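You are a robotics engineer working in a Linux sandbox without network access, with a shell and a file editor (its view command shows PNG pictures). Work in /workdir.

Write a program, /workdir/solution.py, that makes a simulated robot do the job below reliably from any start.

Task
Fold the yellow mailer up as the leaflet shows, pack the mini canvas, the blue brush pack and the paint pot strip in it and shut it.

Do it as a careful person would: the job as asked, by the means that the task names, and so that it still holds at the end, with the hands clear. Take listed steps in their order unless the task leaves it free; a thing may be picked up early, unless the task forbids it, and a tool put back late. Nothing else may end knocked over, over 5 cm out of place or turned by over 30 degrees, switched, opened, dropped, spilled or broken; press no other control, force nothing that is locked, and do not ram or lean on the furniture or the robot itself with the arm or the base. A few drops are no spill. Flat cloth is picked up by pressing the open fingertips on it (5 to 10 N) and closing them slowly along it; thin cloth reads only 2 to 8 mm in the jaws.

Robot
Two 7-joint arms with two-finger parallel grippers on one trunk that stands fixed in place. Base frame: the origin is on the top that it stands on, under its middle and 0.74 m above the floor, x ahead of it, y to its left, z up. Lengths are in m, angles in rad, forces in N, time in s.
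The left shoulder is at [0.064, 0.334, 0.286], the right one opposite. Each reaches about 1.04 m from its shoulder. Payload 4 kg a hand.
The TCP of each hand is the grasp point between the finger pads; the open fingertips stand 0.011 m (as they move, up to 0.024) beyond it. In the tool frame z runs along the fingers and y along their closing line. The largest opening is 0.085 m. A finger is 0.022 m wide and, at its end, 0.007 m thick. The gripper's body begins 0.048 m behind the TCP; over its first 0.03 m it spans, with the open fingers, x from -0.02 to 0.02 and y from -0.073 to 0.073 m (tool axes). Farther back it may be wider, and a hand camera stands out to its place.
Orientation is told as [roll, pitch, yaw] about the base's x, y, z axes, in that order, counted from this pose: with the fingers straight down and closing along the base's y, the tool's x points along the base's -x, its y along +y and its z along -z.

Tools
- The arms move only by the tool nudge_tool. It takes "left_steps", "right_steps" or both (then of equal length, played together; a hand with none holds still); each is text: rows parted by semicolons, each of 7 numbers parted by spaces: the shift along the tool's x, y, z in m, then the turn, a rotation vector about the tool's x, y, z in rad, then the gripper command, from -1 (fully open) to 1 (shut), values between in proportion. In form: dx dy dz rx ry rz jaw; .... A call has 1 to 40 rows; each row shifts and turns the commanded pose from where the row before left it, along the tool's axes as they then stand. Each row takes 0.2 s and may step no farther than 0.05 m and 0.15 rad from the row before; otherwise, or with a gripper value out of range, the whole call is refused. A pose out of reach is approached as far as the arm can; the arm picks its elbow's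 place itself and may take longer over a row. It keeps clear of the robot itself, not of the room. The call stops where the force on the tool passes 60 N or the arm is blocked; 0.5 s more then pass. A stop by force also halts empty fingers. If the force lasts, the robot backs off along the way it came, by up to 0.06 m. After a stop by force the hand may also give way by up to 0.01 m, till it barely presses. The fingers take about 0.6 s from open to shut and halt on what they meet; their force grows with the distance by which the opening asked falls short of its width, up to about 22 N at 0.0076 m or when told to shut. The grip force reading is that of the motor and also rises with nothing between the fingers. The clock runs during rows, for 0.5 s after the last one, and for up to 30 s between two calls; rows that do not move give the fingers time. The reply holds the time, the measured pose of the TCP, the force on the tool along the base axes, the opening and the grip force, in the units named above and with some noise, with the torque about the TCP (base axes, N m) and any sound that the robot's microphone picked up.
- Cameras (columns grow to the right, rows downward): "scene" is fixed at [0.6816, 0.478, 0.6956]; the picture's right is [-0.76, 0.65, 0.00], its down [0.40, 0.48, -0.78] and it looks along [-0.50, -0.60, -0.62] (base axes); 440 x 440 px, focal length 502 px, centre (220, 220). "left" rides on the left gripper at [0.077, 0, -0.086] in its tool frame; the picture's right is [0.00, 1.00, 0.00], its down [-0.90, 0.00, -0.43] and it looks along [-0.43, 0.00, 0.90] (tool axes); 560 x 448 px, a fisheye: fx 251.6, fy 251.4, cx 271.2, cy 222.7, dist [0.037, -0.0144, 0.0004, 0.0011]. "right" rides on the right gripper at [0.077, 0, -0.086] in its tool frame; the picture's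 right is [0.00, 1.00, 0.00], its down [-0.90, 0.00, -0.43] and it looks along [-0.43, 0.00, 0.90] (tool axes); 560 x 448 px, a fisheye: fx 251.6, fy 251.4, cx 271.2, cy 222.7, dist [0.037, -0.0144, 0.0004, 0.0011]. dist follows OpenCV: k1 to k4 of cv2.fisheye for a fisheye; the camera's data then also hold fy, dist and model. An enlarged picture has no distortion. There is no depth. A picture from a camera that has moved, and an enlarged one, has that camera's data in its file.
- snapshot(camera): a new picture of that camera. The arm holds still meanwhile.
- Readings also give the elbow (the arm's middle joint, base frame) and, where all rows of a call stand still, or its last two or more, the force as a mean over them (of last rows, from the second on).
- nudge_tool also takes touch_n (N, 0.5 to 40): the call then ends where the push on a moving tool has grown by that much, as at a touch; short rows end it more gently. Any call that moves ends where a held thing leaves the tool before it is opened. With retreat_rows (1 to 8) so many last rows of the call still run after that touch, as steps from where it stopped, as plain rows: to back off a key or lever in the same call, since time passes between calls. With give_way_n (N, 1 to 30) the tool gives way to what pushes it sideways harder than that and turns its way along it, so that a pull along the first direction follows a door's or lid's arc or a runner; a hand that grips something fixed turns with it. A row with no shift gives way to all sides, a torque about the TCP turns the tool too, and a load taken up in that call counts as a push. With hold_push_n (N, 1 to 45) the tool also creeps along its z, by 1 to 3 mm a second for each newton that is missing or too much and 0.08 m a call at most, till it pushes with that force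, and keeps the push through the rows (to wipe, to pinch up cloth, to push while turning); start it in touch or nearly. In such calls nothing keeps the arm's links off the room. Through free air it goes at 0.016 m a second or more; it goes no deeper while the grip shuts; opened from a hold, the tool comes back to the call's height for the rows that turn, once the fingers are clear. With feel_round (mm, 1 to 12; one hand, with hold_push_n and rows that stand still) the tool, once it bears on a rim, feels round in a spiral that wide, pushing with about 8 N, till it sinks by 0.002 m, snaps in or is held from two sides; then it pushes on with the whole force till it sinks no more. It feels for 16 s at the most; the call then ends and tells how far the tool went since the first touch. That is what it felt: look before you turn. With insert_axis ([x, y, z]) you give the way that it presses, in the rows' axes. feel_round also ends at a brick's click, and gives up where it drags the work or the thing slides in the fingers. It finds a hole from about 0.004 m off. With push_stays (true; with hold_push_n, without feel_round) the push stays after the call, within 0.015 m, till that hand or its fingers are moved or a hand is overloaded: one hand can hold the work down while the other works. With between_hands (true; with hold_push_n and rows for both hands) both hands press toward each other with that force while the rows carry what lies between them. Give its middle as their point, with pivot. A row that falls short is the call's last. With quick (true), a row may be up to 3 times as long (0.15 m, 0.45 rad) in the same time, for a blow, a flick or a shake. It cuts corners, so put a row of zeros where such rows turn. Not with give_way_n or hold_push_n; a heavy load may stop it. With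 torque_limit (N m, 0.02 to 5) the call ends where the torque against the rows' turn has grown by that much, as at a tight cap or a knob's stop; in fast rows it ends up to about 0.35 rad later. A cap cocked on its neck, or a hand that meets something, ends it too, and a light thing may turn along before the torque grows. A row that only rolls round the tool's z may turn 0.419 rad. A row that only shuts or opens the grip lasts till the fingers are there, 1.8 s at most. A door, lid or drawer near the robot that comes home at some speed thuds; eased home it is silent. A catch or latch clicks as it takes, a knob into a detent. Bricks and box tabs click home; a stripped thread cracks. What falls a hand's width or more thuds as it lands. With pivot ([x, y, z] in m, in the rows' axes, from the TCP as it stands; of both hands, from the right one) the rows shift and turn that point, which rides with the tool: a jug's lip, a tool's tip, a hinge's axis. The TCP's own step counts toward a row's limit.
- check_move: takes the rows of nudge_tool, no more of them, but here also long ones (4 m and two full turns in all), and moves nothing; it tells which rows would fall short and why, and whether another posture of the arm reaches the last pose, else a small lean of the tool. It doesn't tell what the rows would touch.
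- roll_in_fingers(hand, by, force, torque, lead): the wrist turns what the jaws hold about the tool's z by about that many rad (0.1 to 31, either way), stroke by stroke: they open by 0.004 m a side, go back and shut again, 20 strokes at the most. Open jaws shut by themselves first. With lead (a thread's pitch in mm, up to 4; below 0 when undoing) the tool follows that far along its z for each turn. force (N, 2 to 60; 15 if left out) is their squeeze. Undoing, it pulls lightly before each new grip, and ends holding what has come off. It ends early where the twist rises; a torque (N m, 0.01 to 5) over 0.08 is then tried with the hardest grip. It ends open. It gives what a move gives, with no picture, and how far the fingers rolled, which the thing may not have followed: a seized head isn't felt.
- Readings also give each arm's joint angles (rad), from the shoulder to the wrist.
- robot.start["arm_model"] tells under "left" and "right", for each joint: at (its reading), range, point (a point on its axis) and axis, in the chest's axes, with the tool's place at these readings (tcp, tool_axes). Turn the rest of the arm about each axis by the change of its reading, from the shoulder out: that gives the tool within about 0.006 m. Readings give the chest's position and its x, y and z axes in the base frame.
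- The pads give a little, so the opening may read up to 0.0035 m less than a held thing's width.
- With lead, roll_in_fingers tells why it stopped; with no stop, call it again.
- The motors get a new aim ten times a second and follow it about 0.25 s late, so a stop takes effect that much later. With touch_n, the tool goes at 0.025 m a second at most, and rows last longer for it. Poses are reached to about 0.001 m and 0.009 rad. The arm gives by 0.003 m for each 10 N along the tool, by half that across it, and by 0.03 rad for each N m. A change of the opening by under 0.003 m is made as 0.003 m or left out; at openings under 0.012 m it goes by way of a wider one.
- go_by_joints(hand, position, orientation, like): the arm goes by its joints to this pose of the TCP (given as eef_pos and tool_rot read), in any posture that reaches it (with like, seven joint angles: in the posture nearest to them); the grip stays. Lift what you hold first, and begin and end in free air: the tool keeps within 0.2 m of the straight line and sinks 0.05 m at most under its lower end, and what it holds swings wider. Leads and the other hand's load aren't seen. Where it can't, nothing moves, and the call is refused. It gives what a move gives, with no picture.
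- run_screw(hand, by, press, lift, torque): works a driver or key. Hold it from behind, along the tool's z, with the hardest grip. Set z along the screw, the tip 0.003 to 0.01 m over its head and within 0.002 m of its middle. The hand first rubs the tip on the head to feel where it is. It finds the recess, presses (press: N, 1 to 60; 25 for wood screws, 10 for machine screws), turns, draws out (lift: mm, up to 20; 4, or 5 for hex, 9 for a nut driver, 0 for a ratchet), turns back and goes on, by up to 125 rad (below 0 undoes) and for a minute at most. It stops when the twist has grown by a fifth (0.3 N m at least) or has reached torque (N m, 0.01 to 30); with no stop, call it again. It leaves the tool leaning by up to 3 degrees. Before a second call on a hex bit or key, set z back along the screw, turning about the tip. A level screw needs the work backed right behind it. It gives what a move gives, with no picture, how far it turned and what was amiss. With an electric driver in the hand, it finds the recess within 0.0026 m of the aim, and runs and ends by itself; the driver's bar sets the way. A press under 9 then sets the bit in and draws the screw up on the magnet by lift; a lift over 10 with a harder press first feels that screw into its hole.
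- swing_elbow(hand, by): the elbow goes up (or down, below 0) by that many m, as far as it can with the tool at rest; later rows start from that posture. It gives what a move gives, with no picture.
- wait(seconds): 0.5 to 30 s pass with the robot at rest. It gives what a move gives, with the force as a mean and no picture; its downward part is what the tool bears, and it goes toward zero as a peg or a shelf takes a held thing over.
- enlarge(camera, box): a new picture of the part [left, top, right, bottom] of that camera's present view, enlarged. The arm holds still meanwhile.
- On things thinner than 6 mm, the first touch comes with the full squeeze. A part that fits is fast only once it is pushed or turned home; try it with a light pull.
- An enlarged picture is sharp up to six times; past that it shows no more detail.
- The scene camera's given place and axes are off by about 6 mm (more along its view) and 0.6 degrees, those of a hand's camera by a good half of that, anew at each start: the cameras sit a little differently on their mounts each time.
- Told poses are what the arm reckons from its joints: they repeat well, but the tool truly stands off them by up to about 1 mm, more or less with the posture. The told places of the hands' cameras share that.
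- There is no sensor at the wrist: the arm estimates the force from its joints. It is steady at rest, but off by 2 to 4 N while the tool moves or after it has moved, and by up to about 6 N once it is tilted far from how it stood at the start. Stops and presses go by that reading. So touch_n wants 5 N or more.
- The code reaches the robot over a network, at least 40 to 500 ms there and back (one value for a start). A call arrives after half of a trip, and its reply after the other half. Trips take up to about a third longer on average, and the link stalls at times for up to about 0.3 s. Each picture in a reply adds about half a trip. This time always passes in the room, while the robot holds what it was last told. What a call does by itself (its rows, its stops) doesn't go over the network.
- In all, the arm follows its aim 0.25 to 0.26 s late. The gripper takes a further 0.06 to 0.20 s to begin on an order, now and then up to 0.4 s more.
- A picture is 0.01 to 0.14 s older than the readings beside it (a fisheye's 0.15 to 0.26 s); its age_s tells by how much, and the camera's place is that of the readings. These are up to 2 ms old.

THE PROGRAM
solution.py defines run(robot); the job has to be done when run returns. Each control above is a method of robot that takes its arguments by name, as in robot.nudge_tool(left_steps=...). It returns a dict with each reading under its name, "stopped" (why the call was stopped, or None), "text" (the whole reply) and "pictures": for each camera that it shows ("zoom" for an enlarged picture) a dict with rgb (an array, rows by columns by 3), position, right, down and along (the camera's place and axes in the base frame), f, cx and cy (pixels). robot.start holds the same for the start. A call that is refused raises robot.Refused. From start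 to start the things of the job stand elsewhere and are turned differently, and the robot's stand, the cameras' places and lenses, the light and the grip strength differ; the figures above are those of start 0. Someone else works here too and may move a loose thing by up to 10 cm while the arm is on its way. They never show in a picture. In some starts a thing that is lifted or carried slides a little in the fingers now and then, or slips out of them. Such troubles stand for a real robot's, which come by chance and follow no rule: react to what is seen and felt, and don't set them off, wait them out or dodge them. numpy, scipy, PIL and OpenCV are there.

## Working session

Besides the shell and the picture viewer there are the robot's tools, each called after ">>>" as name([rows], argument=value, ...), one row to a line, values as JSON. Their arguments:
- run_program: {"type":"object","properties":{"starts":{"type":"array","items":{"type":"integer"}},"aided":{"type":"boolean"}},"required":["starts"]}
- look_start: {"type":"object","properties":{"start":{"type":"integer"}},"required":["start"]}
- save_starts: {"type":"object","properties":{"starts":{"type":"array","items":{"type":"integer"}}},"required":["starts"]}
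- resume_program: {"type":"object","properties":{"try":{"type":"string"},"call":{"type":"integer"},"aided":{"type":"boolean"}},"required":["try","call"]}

Start 0 reads:
t: 0.0
left_eef_pos: [0.5383, -0.0754, 0.3184]
left_tool_rot: [0.0, 0.0, 0.0]
left_contact_force: [0.0, 0.0, 0.0]
left_wrist_torque: [0.0, 0.0, 0.0]
left_gripper_width: 0.085
left_grip_force: 0.1
left_joint angles: [0.717, 0.862, 0.072, 0.487, -0.056, 1.792, 2.457]
left_elbow: [0.3049, 0.1238, 0.559]
right_eef_pos: [0.3955, -0.5675, 0.3231]
right_tool_rot: [0.0, 0.0, 0.0]
right_contact_force: [0.0, 0.0, 0.0]
right_wrist_torque: [0.0, 0.0, 0.0]
right_gripper_width: 0.085
right_grip_force: 0.0
right_joint angles: [-0.278, 0.251, 0.449, 1.532, -0.11, 1.381, -2.409]
right_elbow: [0.1619, -0.3651, 0.6932]
chest position: [0.0002, -0.0, 0.2857]
chest axes: [[1.0, 0.0, 0.0], [0.0, 1.0, 0.0], [0.0, 0.0, 1.0]]
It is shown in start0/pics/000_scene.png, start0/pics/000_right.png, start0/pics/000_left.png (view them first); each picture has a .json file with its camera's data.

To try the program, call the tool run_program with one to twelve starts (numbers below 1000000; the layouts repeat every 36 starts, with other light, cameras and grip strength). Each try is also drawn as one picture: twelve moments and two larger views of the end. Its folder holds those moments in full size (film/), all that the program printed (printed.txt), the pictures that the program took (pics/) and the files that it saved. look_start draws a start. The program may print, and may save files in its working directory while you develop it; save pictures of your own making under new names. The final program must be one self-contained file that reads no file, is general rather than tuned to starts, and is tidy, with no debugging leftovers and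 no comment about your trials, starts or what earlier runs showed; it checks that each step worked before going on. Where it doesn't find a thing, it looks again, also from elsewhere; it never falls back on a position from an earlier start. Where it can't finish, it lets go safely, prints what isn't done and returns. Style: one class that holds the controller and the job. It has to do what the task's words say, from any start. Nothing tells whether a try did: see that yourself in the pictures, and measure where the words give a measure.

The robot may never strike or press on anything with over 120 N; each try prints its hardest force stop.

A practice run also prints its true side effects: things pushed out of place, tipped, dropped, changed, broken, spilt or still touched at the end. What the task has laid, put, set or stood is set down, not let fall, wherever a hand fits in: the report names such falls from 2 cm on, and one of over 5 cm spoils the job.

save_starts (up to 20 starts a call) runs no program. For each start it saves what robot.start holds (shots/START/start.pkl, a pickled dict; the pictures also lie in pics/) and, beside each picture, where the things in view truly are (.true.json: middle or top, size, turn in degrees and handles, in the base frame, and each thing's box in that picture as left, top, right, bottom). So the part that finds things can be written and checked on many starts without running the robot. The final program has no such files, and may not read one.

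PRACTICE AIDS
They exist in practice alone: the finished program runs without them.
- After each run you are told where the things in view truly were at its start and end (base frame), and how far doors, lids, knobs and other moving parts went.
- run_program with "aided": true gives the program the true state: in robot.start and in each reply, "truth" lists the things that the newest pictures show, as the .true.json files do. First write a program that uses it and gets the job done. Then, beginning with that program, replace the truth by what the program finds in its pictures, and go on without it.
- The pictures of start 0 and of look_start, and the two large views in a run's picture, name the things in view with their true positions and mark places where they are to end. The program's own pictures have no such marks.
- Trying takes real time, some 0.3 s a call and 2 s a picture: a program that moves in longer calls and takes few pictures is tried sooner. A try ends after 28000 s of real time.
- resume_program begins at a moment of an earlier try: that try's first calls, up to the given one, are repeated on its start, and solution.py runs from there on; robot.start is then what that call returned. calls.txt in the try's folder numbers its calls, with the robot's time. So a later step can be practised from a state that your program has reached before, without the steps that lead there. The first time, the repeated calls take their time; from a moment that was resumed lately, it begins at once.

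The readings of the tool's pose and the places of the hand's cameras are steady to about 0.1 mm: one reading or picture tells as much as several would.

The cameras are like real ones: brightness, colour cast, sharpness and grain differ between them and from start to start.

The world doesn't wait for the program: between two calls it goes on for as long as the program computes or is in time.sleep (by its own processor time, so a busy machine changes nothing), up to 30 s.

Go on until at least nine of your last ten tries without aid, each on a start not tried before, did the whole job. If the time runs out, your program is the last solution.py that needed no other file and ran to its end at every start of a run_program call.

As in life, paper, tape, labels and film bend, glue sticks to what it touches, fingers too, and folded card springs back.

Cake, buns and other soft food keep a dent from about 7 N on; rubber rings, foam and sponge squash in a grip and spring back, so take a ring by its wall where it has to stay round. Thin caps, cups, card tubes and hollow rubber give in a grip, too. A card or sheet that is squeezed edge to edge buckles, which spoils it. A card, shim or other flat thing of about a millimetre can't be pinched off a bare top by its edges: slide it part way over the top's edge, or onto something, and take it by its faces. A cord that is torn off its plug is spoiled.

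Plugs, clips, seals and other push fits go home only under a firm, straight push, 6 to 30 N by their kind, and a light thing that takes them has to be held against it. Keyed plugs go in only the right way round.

```bash
cd /workdir; ls -laR . | head -50; cat start0/pics/*.json; nproc; free -g; python3 -c "import sys, cv2, scipy, numpy; print(sys.version, cv2.__version__, scipy.__version__, numpy.__version__)"; pip list 2>/dev/null
```

```text
.:
total 16
drwxr-xr-x  4 agent agent 4096 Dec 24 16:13 .
drwxr-xr-x 22 root  root  4096 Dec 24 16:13 ..
drwxr-xr-x  2 agent agent 4096 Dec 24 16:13 pics
drwxr-xr-x  3 agent agent 4096 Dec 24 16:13 start0

./pics:
total 8
drwxr-xr-x 2 agent agent 4096 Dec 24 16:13 .
drwxr-xr-x 4 agent agent 4096 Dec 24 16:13 ..

./start0:
total 12
drwxr-xr-x 3 agent agent 4096 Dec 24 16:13 .
drwxr-xr-x 4 agent agent 4096 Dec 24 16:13 ..
drwxr-xr-x 2 agent agent 4096 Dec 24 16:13 pics

./start0/pics:
total 976
drwxr-xr-x 2 agent agent   4096 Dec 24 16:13 .
drwxr-xr-x 3 agent agent   4096 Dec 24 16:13 ..
-rw-r--r-- 1 agent agent    271 Jan  1  1970 000_left.json
-rw-r--r-- 1 agent agent 338776 Jan  1  1970 000_left.png
-rw-r--r-- 1 agent agent    271 Jan  1  1970 000_right.json
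-rw-r--r-- 1 agent agent 312872 Jan  1  1970 000_right.png
-rw-r--r-- 1 agent agent    196 Jan  1  1970 000_scene.json
-rw-r--r-- 1 agent agent 320833 Jan  1  1970 000_scene.png
{"position": [0.4603, -0.0753, 0.405], "right": [-0.0013, 1.0, -0.0004], "down": [0.9029, 0.0014, 0.4297], "along": [0.4297, 0.0003, -0.9029], "f": 251.6, "cx": 271.2, "cy": 222.7, "fy": 251.4, "dist": [0.037, -0.0144, 0.0004, 0.0011], "model": "fisheye", "age_s": 0.195}{"position": [0.3186, -0.5671, 0.4078], "right": [-0.0002, 1.0, -0.0003], "down": [0.903, 0.0003, 0.4295], "along": [0.4295, -0.0002, -0.903], "f": 251.6, "cx": 271.2, "cy": 222.7, "fy": 251.4, "dist": [0.037, -0.0144, 0.0004, 0.0011], "model": "fisheye", "age_s": 0.227}{"position": [0.6816, 0.478, 0.6956], "right": [-0.7642, 0.645, 0.0], "down": [0.4025, 0.4768, -0.7815], "along": [-0.5041, -0.5972, -0.6239], "f": 501.6, "cx": 220.0, "cy": 220.0, "age_s": 0.031}2
               total        used        free      shared  buff/cache   available
Mem:               3           0           3           0           0           3
Swap:              0           0           0
3.13.15 (main, Aug  5 2026, 12:25:43) [GCC 15.3.0] 4.12.0 1.16.1 2.3.5
```

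View /workdir/start0/pics/000_scene.png

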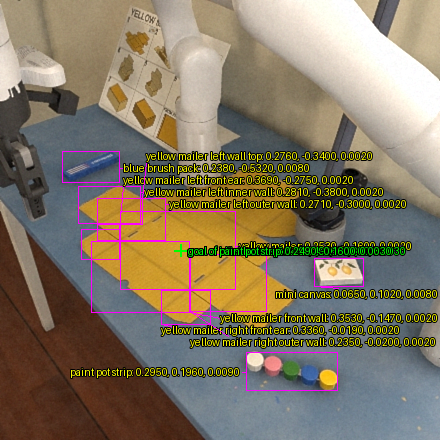

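View /workdir/start0/pics/000_right.png

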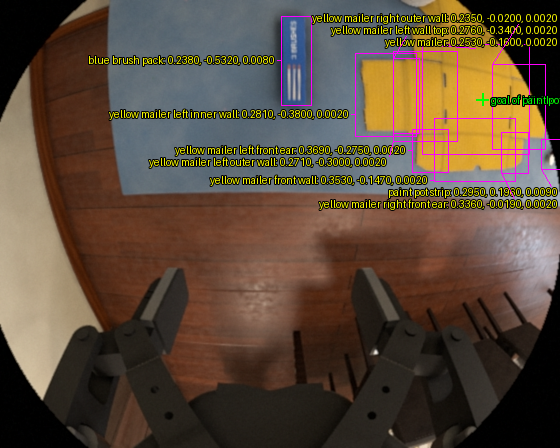

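View /workdir/start0/pics/000_left.png

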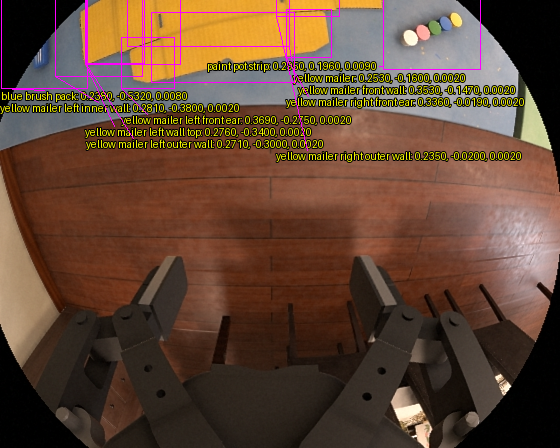

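>>> save_starts(starts=[0,1,2,3,4,5,6,7,8,9,10,11,12,13,14,15,16,17,18,19])

```text
shots/0: start.pkl, pics/000_scene.true.json, pics/000_right.true.json, pics/000_left.true.json
shots/1: start.pkl, pics/000_scene.true.json, pics/000_right.true.json, pics/000_left.true.json
shots/2: start.pkl, pics/000_scene.true.json, pics/000_right.true.json, pics/000_left.true.json
shots/3: start.pkl, pics/000_scene.true.json, pics/000_right.true.json, pics/000_left.true.json
shots/4: start.pkl, pics/000_scene.true.json, pics/000_right.true.json, pics/000_left.true.json
shots/5: start.pkl, pics/000_scene.true.json, pics/000_right.true.json, pics/000_left.true.json
shots/6: start.pkl, pics/000_scene.true.json, pics/000_right.true.json, pics/000_left.true.json
shots/7: start.pkl, pics/000_scene.true.json, pics/000_right.true.json, pics/000_left.true.json
shots/8: start.pkl, pics/000_scene.true.json, pics/000_right.true.json, pics/000_left.true.json
shots/9: start.pkl, pics/000_scene.true.json, pics/000_right.true.json, pics/000_left.true.json
shots/10: start.pkl, pics/000_scene.true.json, pics/000_right.true.json, pics/000_left.true.json
shots/11: start.pkl, pics/000_scene.true.json, pics/000_right.true.json, pics/000_left.true.json
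shots/12: start.pkl, pics/000_scene.true.json, pics/000_right.true.json, pics/000_left.true.json
shots/13: start.pkl, pics/000_scene.true.json, pics/000_right.true.json, pics/000_left.true.json
shots/14: start.pkl, pics/000_scene.true.json, pics/000_right.true.json, pics/000_left.true.json
shots/15: start.pkl, pics/000_scene.true.json, pics/000_right.true.json, pics/000_left.true.json
shots/16: start.pkl, pics/000_scene.true.json, pics/000_right.true.json, pics/000_left.true.json
shots/17: start.pkl, pics/000_scene.true.json, pics/000_right.true.json, pics/000_left.true.json
shots/18: start.pkl, pics/000_scene.true.json, pics/000_right.true.json, pics/000_left.true.json
shots/19: start.pkl, pics/000_scene.true.json, pics/000_right.true.json, pics/000_left.true.json
```

>>> save_starts(starts=[20,21,22,23,24,25,26,27,28,29,30,31,32,33,34,35])

```text
shots/20: start.pkl, pics/000_scene.true.json, pics/000_right.true.json, pics/000_left.true.json
shots/21: start.pkl, pics/000_scene.true.json, pics/000_right.true.json, pics/000_left.true.json
shots/22: start.pkl, pics/000_scene.true.json, pics/000_right.true.json, pics/000_left.true.json
shots/23: start.pkl, pics/000_scene.true.json, pics/000_right.true.json, pics/000_left.true.json
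shots/24: start.pkl, pics/000_scene.true.json, pics/000_right.true.json, pics/000_left.true.json
shots/25: start.pkl, pics/000_scene.true.json, pics/000_right.true.json, pics/000_left.true.json
shots/26: start.pkl, pics/000_scene.true.json, pics/000_right.true.json, pics/000_left.true.json
shots/27: start.pkl, pics/000_scene.true.json, pics/000_right.true.json, pics/000_left.true.json
shots/28: start.pkl, pics/000_scene.true.json, pics/000_right.true.json, pics/000_left.true.json
shots/29: start.pkl, pics/000_scene.true.json, pics/000_right.true.json, pics/000_left.true.json
shots/30: start.pkl, pics/000_scene.true.json, pics/000_right.true.json, pics/000_left.true.json
shots/31: start.pkl, pics/000_scene.true.json, pics/000_right.true.json, pics/000_left.true.json
shots/32: start.pkl, pics/000_scene.true.json, pics/000_right.true.json, pics/000_left.true.json
shots/33: start.pkl, pics/000_scene.true.json, pics/000_right.true.json, pics/000_left.true.json
shots/34: start.pkl, pics/000_scene.true.json, pics/000_right.true.json, pics/000_left.true.json
shots/35: start.pkl, pics/000_scene.true.json, pics/000_right.true.json, pics/000_left.true.json
```

```bash
cd /workdir; ls -R shots/0; cat shots/0/pics/000_scene.true.json; echo; python3 -c "
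import pickle
d=pickle.load(open('shots/0/start.pkl','rb'))
for k,v in d.items():
    if k=='pictures':
        for c,p in v.items(): print(c,{kk:(vv if kk!='rgb' else vv.shape) for kk,vv in p.items()})
    else: print(k,repr(v))
"
```

```text
shots/0:
pics
start.pkl

shots/0/pics:
000_left.json
000_left.png
000_left.true.json
000_right.json
000_right.png
000_right.true.json
000_scene.json
000_scene.png
000_scene.true.json
{"time_s": 0.0, "things": [{"name": "yellow mailer", "centre": [0.253, -0.16, 0.002], "size": [0.206, 0.128, 0.003], "yaw": 97.0, "tilt": 0, "foot_top_z": [0.0, 0.003], "box": [120, 211, 235, 289]}, {"name": "mini canvas", "centre": [0.065, 0.102, 0.008], "size": [0.08, 0.054, 0.016], "yaw": 143.0, "tilt": 0, "foot_top_z": [0.0, 0.016], "box": [314, 258, 363, 286]}, {"name": "yellow mailer inside", "top": [0.249, -0.16, 0.003], "size": [0.162, 0.101], "yaw": 97.0}, {"name": "blue brush pack", "centre": [0.238, -0.532, 0.008], "size": [0.14, 0.034, 0.016], "yaw": -179.0, "tilt": 0, "foot_top_z": [0.0, 0.016], "box": [62, 151, 119, 182]}, {"name": "paint pot strip", "centre": [0.295, 0.196, 0.009], "size": [0.143, 0.027, 0.018], "yaw": -57.0, "tilt": 0, "foot_top_z": [0.0, 0.018], "box": [246, 352, 337, 390]}, {"name": "yellow mailer front wall", "centre": [0.353, -0.147, 0.002], "moves": "turns", "axis": [0.13, -0.99, 0.0], "pivot": [0.316, -0.152, 0.002], "now": 0.0, "shut_open": [90.0, 0.0], "box": [91, 241, 189, 312]}, {"name": "yellow mailer right front ear", "centre": [0.336, -0.019, 0.002], "handles": [[0.329, 0.003, 0.002]], "moves": "turns", "axis": [0.99, 0.13, 0.0], "pivot": [0.342, -0.048, 0.002], "now": -0.0, "shut_open": [90.0, 0.0], "box": [161, 290, 210, 324]}, {"name": "yellow mailer left inner wall", "centre": [0.281, -0.38, 0.002], "handles":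 [[0.285, -0.409, 0.002]], "moves": "turns", "axis": [-0.99, -0.13, 0.0], "pivot": [0.276, -0.343, 0.002], "now": 0.0, "shut_open": [90.0, 0.0], "box": [78, 186, 140, 223]}, {"name": "yellow mailer left front ear", "centre": [0.369, -0.275, 0.002], "handles": [[0.368, -0.298, 0.002]], "moves": "turns", "axis": [-0.99, -0.13, 0.0], "pivot": [0.367, -0.246, 0.002], "now": -0.0, "shut_open": [90.0, 0.0], "box": [81, 229, 119, 259]}, {"name": "yellow mailer left wall top", "centre": [0.276, -0.34, 0.002], "moves": "turns", "axis": [-0.99, -0.13, 0.0], "pivot": [0.275, -0.337, 0.002], "now": 0.0, "shut_open": [90.0, 0.0], "box": [97, 198, 142, 224]}, {"name": "yellow mailer left outer wall", "centre": [0.271, -0.3, 0.002], "moves": "turns", "axis": [-0.99, -0.13, 0.0], "pivot": [0.266, -0.262, 0.002], "now": -0.0, "shut_open": [90.0, 0.0], "box": [97, 198, 165, 240]}, {"name": "yellow mailer right outer wall", "centre": [0.235, -0.02, 0.002], "moves": "turns", "axis": [0.99, 0.13, 0.0], "pivot": [0.24, -0.057, 0.002], "now": -0.0, "shut_open": [90.0, 0.0], "box": [190, 254, 266, 311]}]}
stopped None
text 't: 0.0\nleft_eef_pos: [0.5383, -0.0754, 0.3184]\nleft_tool_rot: [0.0, 0.0, 0.0]\nleft_contact_force: [0.0, 0.0, 0.0]\nleft_wrist_torque: [0.0, 0.0, 0.0]\nleft_gripper_width: 0.085\nleft_grip_force: 0.1\nleft_joint angles: [0.717, 0.862, 0.072, 0.487, -0.056, 1.792, 2.457]\nleft_elbow: [0.3049, 0.1238, 0.559]\nright_eef_pos: [0.3955, -0.5675, 0.3231]\nright_tool_rot: [0.0, 0.0, 0.0]\nright_contact_force: [0.0, 0.0, 0.0]\nright_wrist_torque: [0.0, 0.0, 0.0]\nright_gripper_width: 0.085\nright_grip_force: 0.0\nright_joint angles: [-0.278, 0.251, 0.449, 1.532, -0.11, 1.381, -2.409]\nright_elbow: [0.1619, -0.3651, 0.6932]\nchest position: [0.0002, -0.0, 0.2857]\nchest axes: [[1.0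, 0.0, 0.0], [0.0, 1.0, 0.0], [0.0, 0.0, 1.0]]'
t 0.0
left_eef_pos [0.5383, -0.0754, 0.3184]
left_tool_rot [0.0, 0.0, 0.0]
left_contact_force [0.0, 0.0, 0.0]
left_wrist_torque [0.0, 0.0, 0.0]
left_gripper_width 0.085
left_grip_force 0.1
left_joint angles [0.717, 0.862, 0.072, 0.487, -0.056, 1.792, 2.457]
left_elbow [0.3049, 0.1238, 0.559]
right_eef_pos [0.3955, -0.5675, 0.3231]
right_tool_rot [0.0, 0.0, 0.0]
right_contact_force [0.0, 0.0, 0.0]
right_wrist_torque [0.0, 0.0, 0.0]
right_gripper_width 0.085
right_grip_force 0.0
right_joint angles [-0.278, 0.251, 0.449, 1.532, -0.11, 1.381, -2.409]
right_elbow [0.1619, -0.3651, 0.6932]
chest position [0.0002, -0.0, 0.2857]
chest axes [[1.0, 0.0, 0.0], [0.0, 1.0, 0.0], [0.0, 0.0, 1.0]]
scene {'position': array([0.6816, 0.478 , 0.6956]), 'right': array([-0.7642,  0.645 ,  0.    ]), 'down': array([ 0.4025,  0.4768, -0.7815]), 'along': array([-0.5041, -0.5972, -0.6239]), 'f': 501.6, 'cx': 220.0, 'cy': 220.0, 'age_s': 0.031, 'rgb': (440, 440, 3)}
right {'position': array([ 0.3186, -0.5671,  0.4078]), 'right': array([-2.e-04,  1.e+00, -3.e-04]), 'down': array([9.030e-01, 3.000e-04, 4.295e-01]), 'along': array([ 4.295e-01, -2.000e-04, -9.030e-01]), 'f': 251.6, 'cx': 271.2, 'cy': 222.7, 'fy': 251.4, 'dist': array([ 0.037 , -0.0144,  0.0004,  0.0011]), 'model': 'fisheye', 'age_s': 0.227, 'rgb': (448, 560, 3)}
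left {'position': array([ 0.4603, -0.0753,  0.405 ]), 'right': array([-1.3e-03,  1.0e+00, -4.0e-04]), 'down': array([0.9029, 0.0014, 0.4297]), 'along': array([ 4.297e-01,  3.000e-04, -9.029e-01]), 'f': 251.6, 'cx': 271.2, 'cy': 222.7, 'fy': 251.4, 'dist': array([ 0.037 , -0.0144,  0.0004,  0.0011]), 'model': 'fisheye', 'age_s': 0.195, 'rgb': (448, 560, 3)}
arm_model {'left': {'at': [0.71768, 0.86307, 0.07103, 0.4866, -0.05568, 1.79245, 2.45707], 'range': [[-3.05433, 3.05433], [-2.19911, 2.19911], [-3.05433, 3.05433], [0.03491, 2.53073], [-3.05433, 3.05433], [-2.04204, 2.04204], [-3.05433, 3.05433]], 'point': [[0.06, 0.33, -0.1283], [0.0635, 0.334, 0.0], [0.1881, 0.2337, 0.1368], [0.3046, 0.1236, 0.2733], [0.4583, -0.0098, 0.3188], [0.5383, -0.0752, 0.3422], [0.5382, -0.0754, 0.1747]], 'axis': [[0.0, 0.0, -1.0], [0.6576, 0.7533, 0.0], [0.5724, -0.4997, 0.6502], [0.6212, 0.7818, 0.0539], [0.7562, -0.6161, 0.2203], [0.6317, 0.7752, -0.0003], [0.0002, -0.0005, -1.0]], 'slides': [False, False, False, False, False, False, False], 'tcp': [0.5382, -0.0755, 0.0327], 'tool_axes': [[-1.0, -0.0008, -0.0002], [-0.0008, 1.0, -0.0005], [0.0002, -0.0005, -1.0]]}, 'right': {'at': [-0.27803, 0.25185, 0.44785, 1.53327, -0.10961, 1.3809, -2.40786], 'range': [[-3.05433, 3.05433], [-2.19911, 2.19911], [-3.05433, 3.05433], [0.03491, 2.53073], [-3.05433, 3.05433], [-2.04204, 2.04204], [-3.05433, 3.05433]], 'point': [[0.06, -0.33, -0.1283], [0.0585, -0.3352, 0.0], [0.1072, -0.3557, 0.2038], [0.1618, -0.3653, 0.4068], [0.3179, -0.4977, 0.3669], [0.3952, -0.5672, 0.347], [0.3954, -0.5672, 0.1795]], 'axis': [[0.0, 0.0, 1.0], [0.2745, 0.9616, 0.0], [-0.2397, 0.0684, -0.9684], [0.6506, 0.7517, -0.1079], [-0.7291, 0.6581, 0.1881], [0.67, 0.7424, -0.0004], [-0.0002, 0.0007, 1.0]], 'slides': [False, False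, False, False, False, False, False], 'tcp': [0.3954, -0.5673, 0.0375], 'tool_axes': [[-1.0, 0.0004, -0.0002], [0.0004, 1.0, -0.0007], [0.0002, -0.0007, -1.0]]}}
```

```bash
cd /workdir; python3 -c "
import json,glob
for s in range(36):
    T={}
    for c in ['scene','left','right']:
        for t in json.load(open(f'shots/{s}/pics/000_{c}.true.json'))['things']:
            T[t['name']]=t
    print(s, [(n, t.get('centre',t.get('top')), t.get('size'), t.get('yaw')) for n,t in T.items() if 'size' in t])
"
python3 -c "
from PIL import Image
W=Image.new('RGB',(440*4,440*3))
for s in range(12):
    W.paste(Image.open(f'/workdir/shots/{s}/pics/000_scene.png'),((s%4)*440,(s//4)*440))
W.save('/tmp/m.png')
"
```

```text
0 [('yellow mailer', [0.253, -0.16, 0.002], [0.206, 0.128, 0.003], 97.0), ('mini canvas', [0.065, 0.102, 0.008], [0.08, 0.054, 0.016], 143.0), ('yellow mailer inside', [0.249, -0.16, 0.003], [0.162, 0.101], 97.0), ('blue brush pack', [0.238, -0.532, 0.008], [0.14, 0.034, 0.016], -179.0), ('paint pot strip', [0.295, 0.196, 0.009], [0.143, 0.027, 0.018], -57.0)]
1 [('yellow mailer', [0.242, -0.121, 0.002], [0.206, 0.128, 0.003], 80.0), ('mini canvas', [0.17, 0.305, 0.008], [0.08, 0.054, 0.016], -151.0), ('yellow mailer inside', [0.238, -0.121, 0.003], [0.162, 0.101], 80.0), ('blue brush pack', [0.229, -0.551, 0.008], [0.14, 0.034, 0.016], 88.0), ('paint pot strip', [0.098, 0.169, 0.009], [0.143, 0.027, 0.018], 122.0)]
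2 [('yellow mailer', [0.272, -0.117, 0.002], [0.206, 0.128, 0.003], 106.0), ('mini canvas', [0.079, 0.137, 0.008], [0.08, 0.054, 0.016], 119.0), ('yellow mailer inside', [0.268, -0.118, 0.003], [0.162, 0.101], 106.0), ('blue brush pack', [0.281, -0.58, 0.008], [0.14, 0.034, 0.016], 30.0), ('paint pot strip', [0.34, 0.204, 0.009], [0.143, 0.027, 0.018], -103.0)]
3 [('yellow mailer', [0.242, -0.097, 0.002], [0.206, 0.128, 0.003], 121.0), ('mini canvas', [0.134, 0.215, 0.008], [0.08, 0.054, 0.016], -150.0), ('yellow mailer inside', [0.239, -0.099, 0.003], [0.162, 0.101], 121.0), ('blue brush pack', [0.189, -0.602, 0.008], [0.14, 0.034, 0.016], 57.0), ('paint pot strip', [0.236, 0.23, 0.009], [0.143, 0.027, 0.018], -94.0)]
4 [('yellow mailer', [0.157, 0.109, 0.002], [0.206, 0.128, 0.003], -95.0), ('mini canvas', [0.431, -0.129, 0.008], [0.08, 0.054, 0.016], -9.0), ('yellow mailer inside', [0.161, 0.108, 0.003], [0.162, 0.101], -95.0), ('blue brush pack', [0.212, 0.65, 0.008], [0.14, 0.034, 0.016], -137.0), ('paint pot strip', [0.07, -0.23, 0.009], [0.143, 0.027, 0.018], 178.0), ('leaflet', [0.5, 0.615, 0.133], [0.42, 0.193, 0.265], -93.0)]
5 [('yellow mailer', [0.192, 0.169, 0.002], [0.206, 0.128, 0.003], -92.0), ('mini canvas', [0.23, -0.153, 0.008], [0.08, 0.054, 0.016], -129.0), ('yellow mailer inside', [0.196, 0.169, 0.003], [0.162, 0.101], -92.0), ('blue brush pack', [0.221, 0.527, 0.008], [0.14, 0.034, 0.016], 21.0), ('paint pot strip', [0.042, -0.153, 0.009], [0.143, 0.027, 0.018], -147.0), ('leaflet', [0.474, 0.593, 0.133], [0.42, 0.193, 0.265], -101.0)]
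6 [('yellow mailer', [0.179, 0.148, 0.002], [0.206, 0.128, 0.003], -115.0), ('mini canvas', [0.085, -0.186, 0.008], [0.08, 0.054, 0.016], -38.0), ('yellow mailer inside', [0.183, 0.147, 0.003], [0.162, 0.101], -115.0), ('blue brush pack', [0.095, 0.701, 0.008], [0.14, 0.034, 0.016], -152.0), ('paint pot strip', [0.21, -0.187, 0.009], [0.143, 0.027, 0.018], 110.0), ('leaflet', [0.394, 0.645, 0.133], [0.42, 0.193, 0.265], -103.0)]
7 [('yellow mailer', [0.265, -0.14, 0.002], [0.206, 0.128, 0.003], 92.0), ('mini canvas', [0.324, 0.194, 0.008], [0.08, 0.054, 0.016], -138.0), ('yellow mailer inside', [0.261, -0.141, 0.003], [0.162, 0.101], 92.0), ('blue brush pack', [0.186, -0.63, 0.008], [0.14, 0.034, 0.016], 108.0), ('paint pot strip', [0.041, 0.128, 0.009], [0.143, 0.027, 0.018], -30.0)]
8 [('yellow mailer', [0.345, -0.198, 0.002], [0.206, 0.128, 0.003], 94.0), ('mini canvas', [0.012, 0.147, 0.008], [0.08, 0.054, 0.016], 63.0), ('yellow mailer inside', [0.341, -0.198, 0.003], [0.162, 0.101], 94.0), ('blue brush pack', [0.234, -0.572, 0.008], [0.14, 0.034, 0.016], 86.0), ('paint pot strip', [0.278, 0.128, 0.009], [0.143, 0.027, 0.018], -149.0)]
9 [('yellow mailer', [0.2, -0.123, 0.002], [0.206, 0.128, 0.003], 115.0), ('mini canvas', [0.199, 0.202, 0.008], [0.08, 0.054, 0.016], 70.0), ('yellow mailer inside', [0.197, -0.125, 0.003], [0.162, 0.101], 115.0), ('blue brush pack', [0.268, -0.564, 0.008], [0.14, 0.034, 0.016], 125.0), ('paint pot strip', [0.369, 0.169, 0.009], [0.143, 0.027, 0.018], -100.0)]
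10 [('yellow mailer', [0.194, -0.247, 0.002], [0.206, 0.128, 0.003], 87.0), ('mini canvas', [0.101, 0.191, 0.008], [0.08, 0.054, 0.016], 57.0), ('yellow mailer inside', [0.19, -0.246, 0.003], [0.162, 0.101], 87.0), ('blue brush pack', [0.266, -0.667, 0.008], [0.14, 0.034, 0.016], 23.0), ('paint pot strip', [0.351, 0.039, 0.009], [0.143, 0.027, 0.018], 76.0)]
11 [('yellow mailer', [0.224, -0.177, 0.002], [0.206, 0.128, 0.003], 76.0), ('mini canvas', [0.004, 0.137, 0.008], [0.08, 0.054, 0.016], 43.0), ('yellow mailer inside', [0.22, -0.176, 0.003], [0.162, 0.101], 76.0), ('blue brush pack', [0.22, -0.547, 0.008], [0.14, 0.034, 0.016], -84.0), ('paint pot strip', [0.282, 0.199, 0.009], [0.143, 0.027, 0.018], 174.0)]
12 [('yellow mailer', [0.16, -0.142, 0.002], [0.206, 0.128, 0.003], 64.0), ('mini canvas', [0.262, 0.252, 0.008], [0.08, 0.054, 0.016], 4.0), ('yellow mailer inside', [0.157, -0.14, 0.003], [0.162, 0.101], 64.0), ('blue brush pack', [0.138, -0.543, 0.008], [0.14, 0.034, 0.016], -34.0), ('paint pot strip', [0.171, 0.253, 0.009], [0.143, 0.027, 0.018], -93.0)]
13 [('yellow mailer', [0.205, 0.135, 0.002], [0.206, 0.128, 0.003], -58.0), ('mini canvas', [0.241, -0.249, 0.008], [0.08, 0.054, 0.016], 165.0), ('yellow mailer inside', [0.209, 0.137, 0.003], [0.162, 0.101], -58.0), ('blue brush pack', [0.041, 0.644, 0.008], [0.14, 0.034, 0.016], 139.0), ('paint pot strip', [0.122, -0.157, 0.009], [0.143, 0.027, 0.018], -125.0), ('leaflet', [0.403, 0.598, 0.133], [0.42, 0.193, 0.265], -96.0)]
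14 [('yellow mailer', [0.24, -0.033, 0.002], [0.206, 0.128, 0.003], -65.0), ('mini canvas', [0.186, -0.299, 0.008], [0.08, 0.054, 0.016], 80.0), ('yellow mailer inside', [0.243, -0.031, 0.003], [0.162, 0.101], -65.0), ('blue brush pack', [0.17, 0.425, 0.008], [0.14, 0.034, 0.016], 23.0), ('paint pot strip', [0.027, -0.161, 0.009], [0.143, 0.027, 0.018], 86.0)]
15 [('yellow mailer', [0.202, 0.144, 0.002], [0.206, 0.128, 0.003], -83.0), ('mini canvas', [0.257, -0.2, 0.008], [0.08, 0.054, 0.016], -127.0), ('yellow mailer inside', [0.206, 0.145, 0.003], [0.162, 0.101], -83.0), ('blue brush pack', [0.241, 0.53, 0.008], [0.14, 0.034, 0.016], -34.0), ('paint pot strip', [0.096, -0.164, 0.009], [0.143, 0.027, 0.018], -74.0), ('leaflet', [0.47, 0.588, 0.133], [0.42, 0.193, 0.265], -91.0)]
16 [('yellow mailer', [0.281, -0.274, 0.002], [0.206, 0.128, 0.003], 65.0), ('mini canvas', [0.209, 0.064, 0.008], [0.08, 0.054, 0.016], 8.0), ('yellow mailer inside', [0.277, -0.272, 0.003], [0.162, 0.101], 65.0), ('blue brush pack', [0.273, -0.678, 0.008], [0.14, 0.034, 0.016], -42.0), ('paint pot strip', [0.365, 0.2, 0.009], [0.143, 0.027, 0.018], 38.0)]
17 [('yellow mailer', [0.233, 0.075, 0.002], [0.206, 0.128, 0.003], -102.0), ('mini canvas', [0.311, -0.285, 0.008], [0.08, 0.054, 0.016], -124.0), ('yellow mailer inside', [0.237, 0.075, 0.003], [0.162, 0.101], -102.0), ('blue brush pack', [0.171, 0.428, 0.008], [0.14, 0.034, 0.016], -88.0), ('paint pot strip', [0.04, -0.167, 0.009], [0.143, 0.027, 0.018], -41.0), ('leaflet', [0.5, 0.453, 0.133], [0.42, 0.193, 0.265], -92.0)]
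18 [('yellow mailer', [0.214, -0.144, 0.002], [0.206, 0.128, 0.003], 100.0), ('mini canvas', [0.014, 0.2, 0.008], [0.08, 0.054, 0.016], -51.0), ('yellow mailer inside', [0.21, -0.145, 0.003], [0.162, 0.101], 100.0), ('blue brush pack', [0.266, -0.554, 0.008], [0.14, 0.034, 0.016], 155.0), ('paint pot strip', [0.281, 0.182, 0.009], [0.143, 0.027, 0.018], 167.0)]
19 [('yellow mailer', [0.353, -0.167, 0.002], [0.206, 0.128, 0.003], 97.0), ('mini canvas', [0.088, 0.072, 0.008], [0.08, 0.054, 0.016], -94.0), ('yellow mailer inside', [0.349, -0.168, 0.003], [0.162, 0.101], 97.0), ('blue brush pack', [0.246, -0.636, 0.008], [0.14, 0.034, 0.016], -137.0), ('paint pot strip', [0.355, 0.215, 0.009], [0.143, 0.027, 0.018], 149.0)]
20 [('yellow mailer', [0.211, -0.254, 0.002], [0.206, 0.128, 0.003], 107.0), ('mini canvas', [0.254, 0.013, 0.008], [0.08, 0.054, 0.016], 117.0), ('yellow mailer inside', [0.207, -0.255, 0.003], [0.162, 0.101], 107.0), ('blue brush pack', [0.214, -0.649, 0.008], [0.14, 0.034, 0.016], 41.0), ('paint pot strip', [0.298, 0.125, 0.009], [0.143, 0.027, 0.018], 19.0)]
21 [('yellow mailer', [0.143, 0.145, 0.002], [0.206, 0.128, 0.003], -83.0), ('mini canvas', [0.242, -0.201, 0.008], [0.08, 0.054, 0.016], -85.0), ('yellow mailer inside', [0.147, 0.145, 0.003], [0.162, 0.101], -83.0), ('blue brush pack', [0.037, 0.636, 0.008], [0.14, 0.034, 0.016], 31.0), ('paint pot strip', [0.027, -0.145, 0.009], [0.143, 0.027, 0.018], 134.0), ('leaflet', [0.411, 0.619, 0.133], [0.42, 0.193, 0.265], -100.0)]
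22 [('yellow mailer', [0.264, -0.244, 0.002], [0.206, 0.128, 0.003], 106.0), ('mini canvas', [0.351, 0.011, 0.008], [0.08, 0.054, 0.016], 66.0), ('yellow mailer inside', [0.26, -0.245, 0.003], [0.162, 0.101], 106.0), ('blue brush pack', [0.271, -0.658, 0.008], [0.14, 0.034, 0.016], -1.0), ('paint pot strip', [0.117, 0.09, 0.009], [0.143, 0.027, 0.018], -129.0)]
23 [('yellow mailer', [0.194, -0.174, 0.002], [0.206, 0.128, 0.003], 79.0), ('mini canvas', [0.354, 0.122, 0.008], [0.08, 0.054, 0.016], -86.0), ('yellow mailer inside', [0.19, -0.173, 0.003], [0.162, 0.101], 79.0), ('blue brush pack', [0.311, -0.56, 0.008], [0.14, 0.034, 0.016], -169.0), ('paint pot strip', [0.393, 0.258, 0.009], [0.143, 0.027, 0.018], 90.0)]
24 [('yellow mailer', [0.192, -0.088, 0.002], [0.206, 0.128, 0.003], 67.0), ('mini canvas', [-0.003, 0.204, 0.008], [0.08, 0.054, 0.016], -159.0), ('yellow mailer inside', [0.188, -0.086, 0.003], [0.162, 0.101], 67.0), ('blue brush pack', [0.301, -0.429, 0.008], [0.14, 0.034, 0.016], -155.0), ('paint pot strip', [0.248, 0.214, 0.009], [0.143, 0.027, 0.018], 128.0)]
25 [('yellow mailer', [0.285, -0.259, 0.002], [0.206, 0.128, 0.003], 93.0), ('mini canvas', [0.157, 0.208, 0.008], [0.08, 0.054, 0.016], 128.0), ('yellow mailer inside', [0.281, -0.259, 0.003], [0.162, 0.101], 93.0), ('blue brush pack', [0.159, -0.722, 0.008], [0.14, 0.034, 0.016], -36.0), ('paint pot strip', [0.128, 0.024, 0.009], [0.143, 0.027, 0.018], 48.0)]
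26 [('yellow mailer', [0.278, -0.069, 0.002], [0.206, 0.128, 0.003], 122.0), ('mini canvas', [0.043, 0.182, 0.008], [0.08, 0.054, 0.016], -39.0), ('yellow mailer inside', [0.275, -0.071, 0.003], [0.162, 0.101], 122.0), ('blue brush pack', [0.33, -0.426, 0.008], [0.14, 0.034, 0.016], 91.0), ('paint pot strip', [0.354, 0.302, 0.009], [0.143, 0.027, 0.018], -9.0)]
27 [('yellow mailer', [0.209, 0.12, 0.002], [0.206, 0.128, 0.003], 95.0), ('mini canvas', [0.074, 0.568, 0.008], [0.08, 0.054, 0.016], 98.0), ('yellow mailer inside', [0.205, 0.119, 0.003], [0.162, 0.101], 95.0), ('blue brush pack', [0.292, -0.261, 0.008], [0.14, 0.034, 0.016], 76.0), ('paint pot strip', [0.359, 0.361, 0.009], [0.143, 0.027, 0.018], 23.0)]
28 [('yellow mailer', [0.201, -0.134, 0.002], [0.206, 0.128, 0.003], 112.0), ('mini canvas', [0.04, 0.184, 0.008], [0.08, 0.054, 0.016], -48.0), ('yellow mailer inside', [0.197, -0.136, 0.003], [0.162, 0.101], 112.0), ('blue brush pack', [0.148, -0.562, 0.008], [0.14, 0.034, 0.016], -132.0), ('paint pot strip', [0.246, 0.224, 0.009], [0.143, 0.027, 0.018], 78.0)]
29 [('yellow mailer', [0.283, -0.069, 0.002], [0.206, 0.128, 0.003], 115.0), ('mini canvas', [0.016, 0.223, 0.008], [0.08, 0.054, 0.016], 10.0), ('yellow mailer inside', [0.28, -0.071, 0.003], [0.162, 0.101], 115.0), ('blue brush pack', [0.155, -0.568, 0.008], [0.14, 0.034, 0.016], -159.0), ('paint pot strip', [0.172, 0.319, 0.009], [0.143, 0.027, 0.018], 88.0)]
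30 [('yellow mailer', [0.201, -0.171, 0.002], [0.206, 0.128, 0.003], 71.0), ('mini canvas', [0.06, 0.161, 0.008], [0.08, 0.054, 0.016], -119.0), ('yellow mailer inside', [0.197, -0.169, 0.003], [0.162, 0.101], 71.0), ('blue brush pack', [0.324, -0.505, 0.008], [0.14, 0.034, 0.016], 75.0), ('paint pot strip', [0.294, 0.168, 0.009], [0.143, 0.027, 0.018], -70.0)]
31 [('yellow mailer', [0.127, -0.155, 0.002], [0.206, 0.128, 0.003], 85.0), ('mini canvas', [0.131, 0.158, 0.008], [0.08, 0.054, 0.016], -170.0), ('yellow mailer inside', [0.123, -0.155, 0.003], [0.162, 0.101], 85.0), ('blue brush pack', [0.304, -0.531, 0.008], [0.14, 0.034, 0.016], -13.0), ('paint pot strip', [0.258, 0.148, 0.009], [0.143, 0.027, 0.018], -35.0)]
32 [('yellow mailer', [0.16, -0.15, 0.002], [0.206, 0.128, 0.003], 122.0), ('mini canvas', [0.118, 0.229, 0.008], [0.08, 0.054, 0.016], 98.0), ('yellow mailer inside', [0.157, -0.152, 0.003], [0.162, 0.101], 122.0), ('blue brush pack', [0.232, -0.545, 0.008], [0.14, 0.034, 0.016], 25.0), ('paint pot strip', [0.315, 0.161, 0.009], [0.143, 0.027, 0.018], -165.0)]
33 [('yellow mailer', [0.163, -0.169, 0.002], [0.206, 0.128, 0.003], -88.0), ('mini canvas', [0.348, -0.404, 0.008], [0.08, 0.054, 0.016], 148.0), ('yellow mailer inside', [0.167, -0.169, 0.003], [0.162, 0.101], -88.0), ('blue brush pack', [0.215, 0.231, 0.008], [0.14, 0.034, 0.016], 123.0), ('paint pot strip', [0.07, -0.551, 0.009], [0.143, 0.027, 0.018], -44.0), ('leaflet', [0.435, 0.295, 0.133], [0.42, 0.193, 0.265], -86.0)]
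34 [('yellow mailer', [0.298, -0.131, 0.002], [0.206, 0.128, 0.003], 67.0), ('mini canvas', [0.297, 0.24, 0.008], [0.08, 0.054, 0.016], 157.0), ('yellow mailer inside', [0.294, -0.13, 0.003], [0.162, 0.101], 67.0), ('blue brush pack', [0.213, -0.508, 0.008], [0.14, 0.034, 0.016], 101.0), ('paint pot strip', [0.075, 0.154, 0.009], [0.143, 0.027, 0.018], 6.0)]
35 [('yellow mailer', [0.236, -0.227, 0.002], [0.206, 0.128, 0.003], 60.0), ('mini canvas', [0.339, 0.202, 0.008], [0.08, 0.054, 0.016], -130.0), ('yellow mailer inside', [0.233, -0.225, 0.003], [0.162, 0.101], 60.0), ('blue brush pack', [0.225, -0.562, 0.008], [0.14, 0.034, 0.016], 56.0), ('paint pot strip', [0.252, 0.035, 0.009], [0.143, 0.027, 0.018], -154.0)]
```

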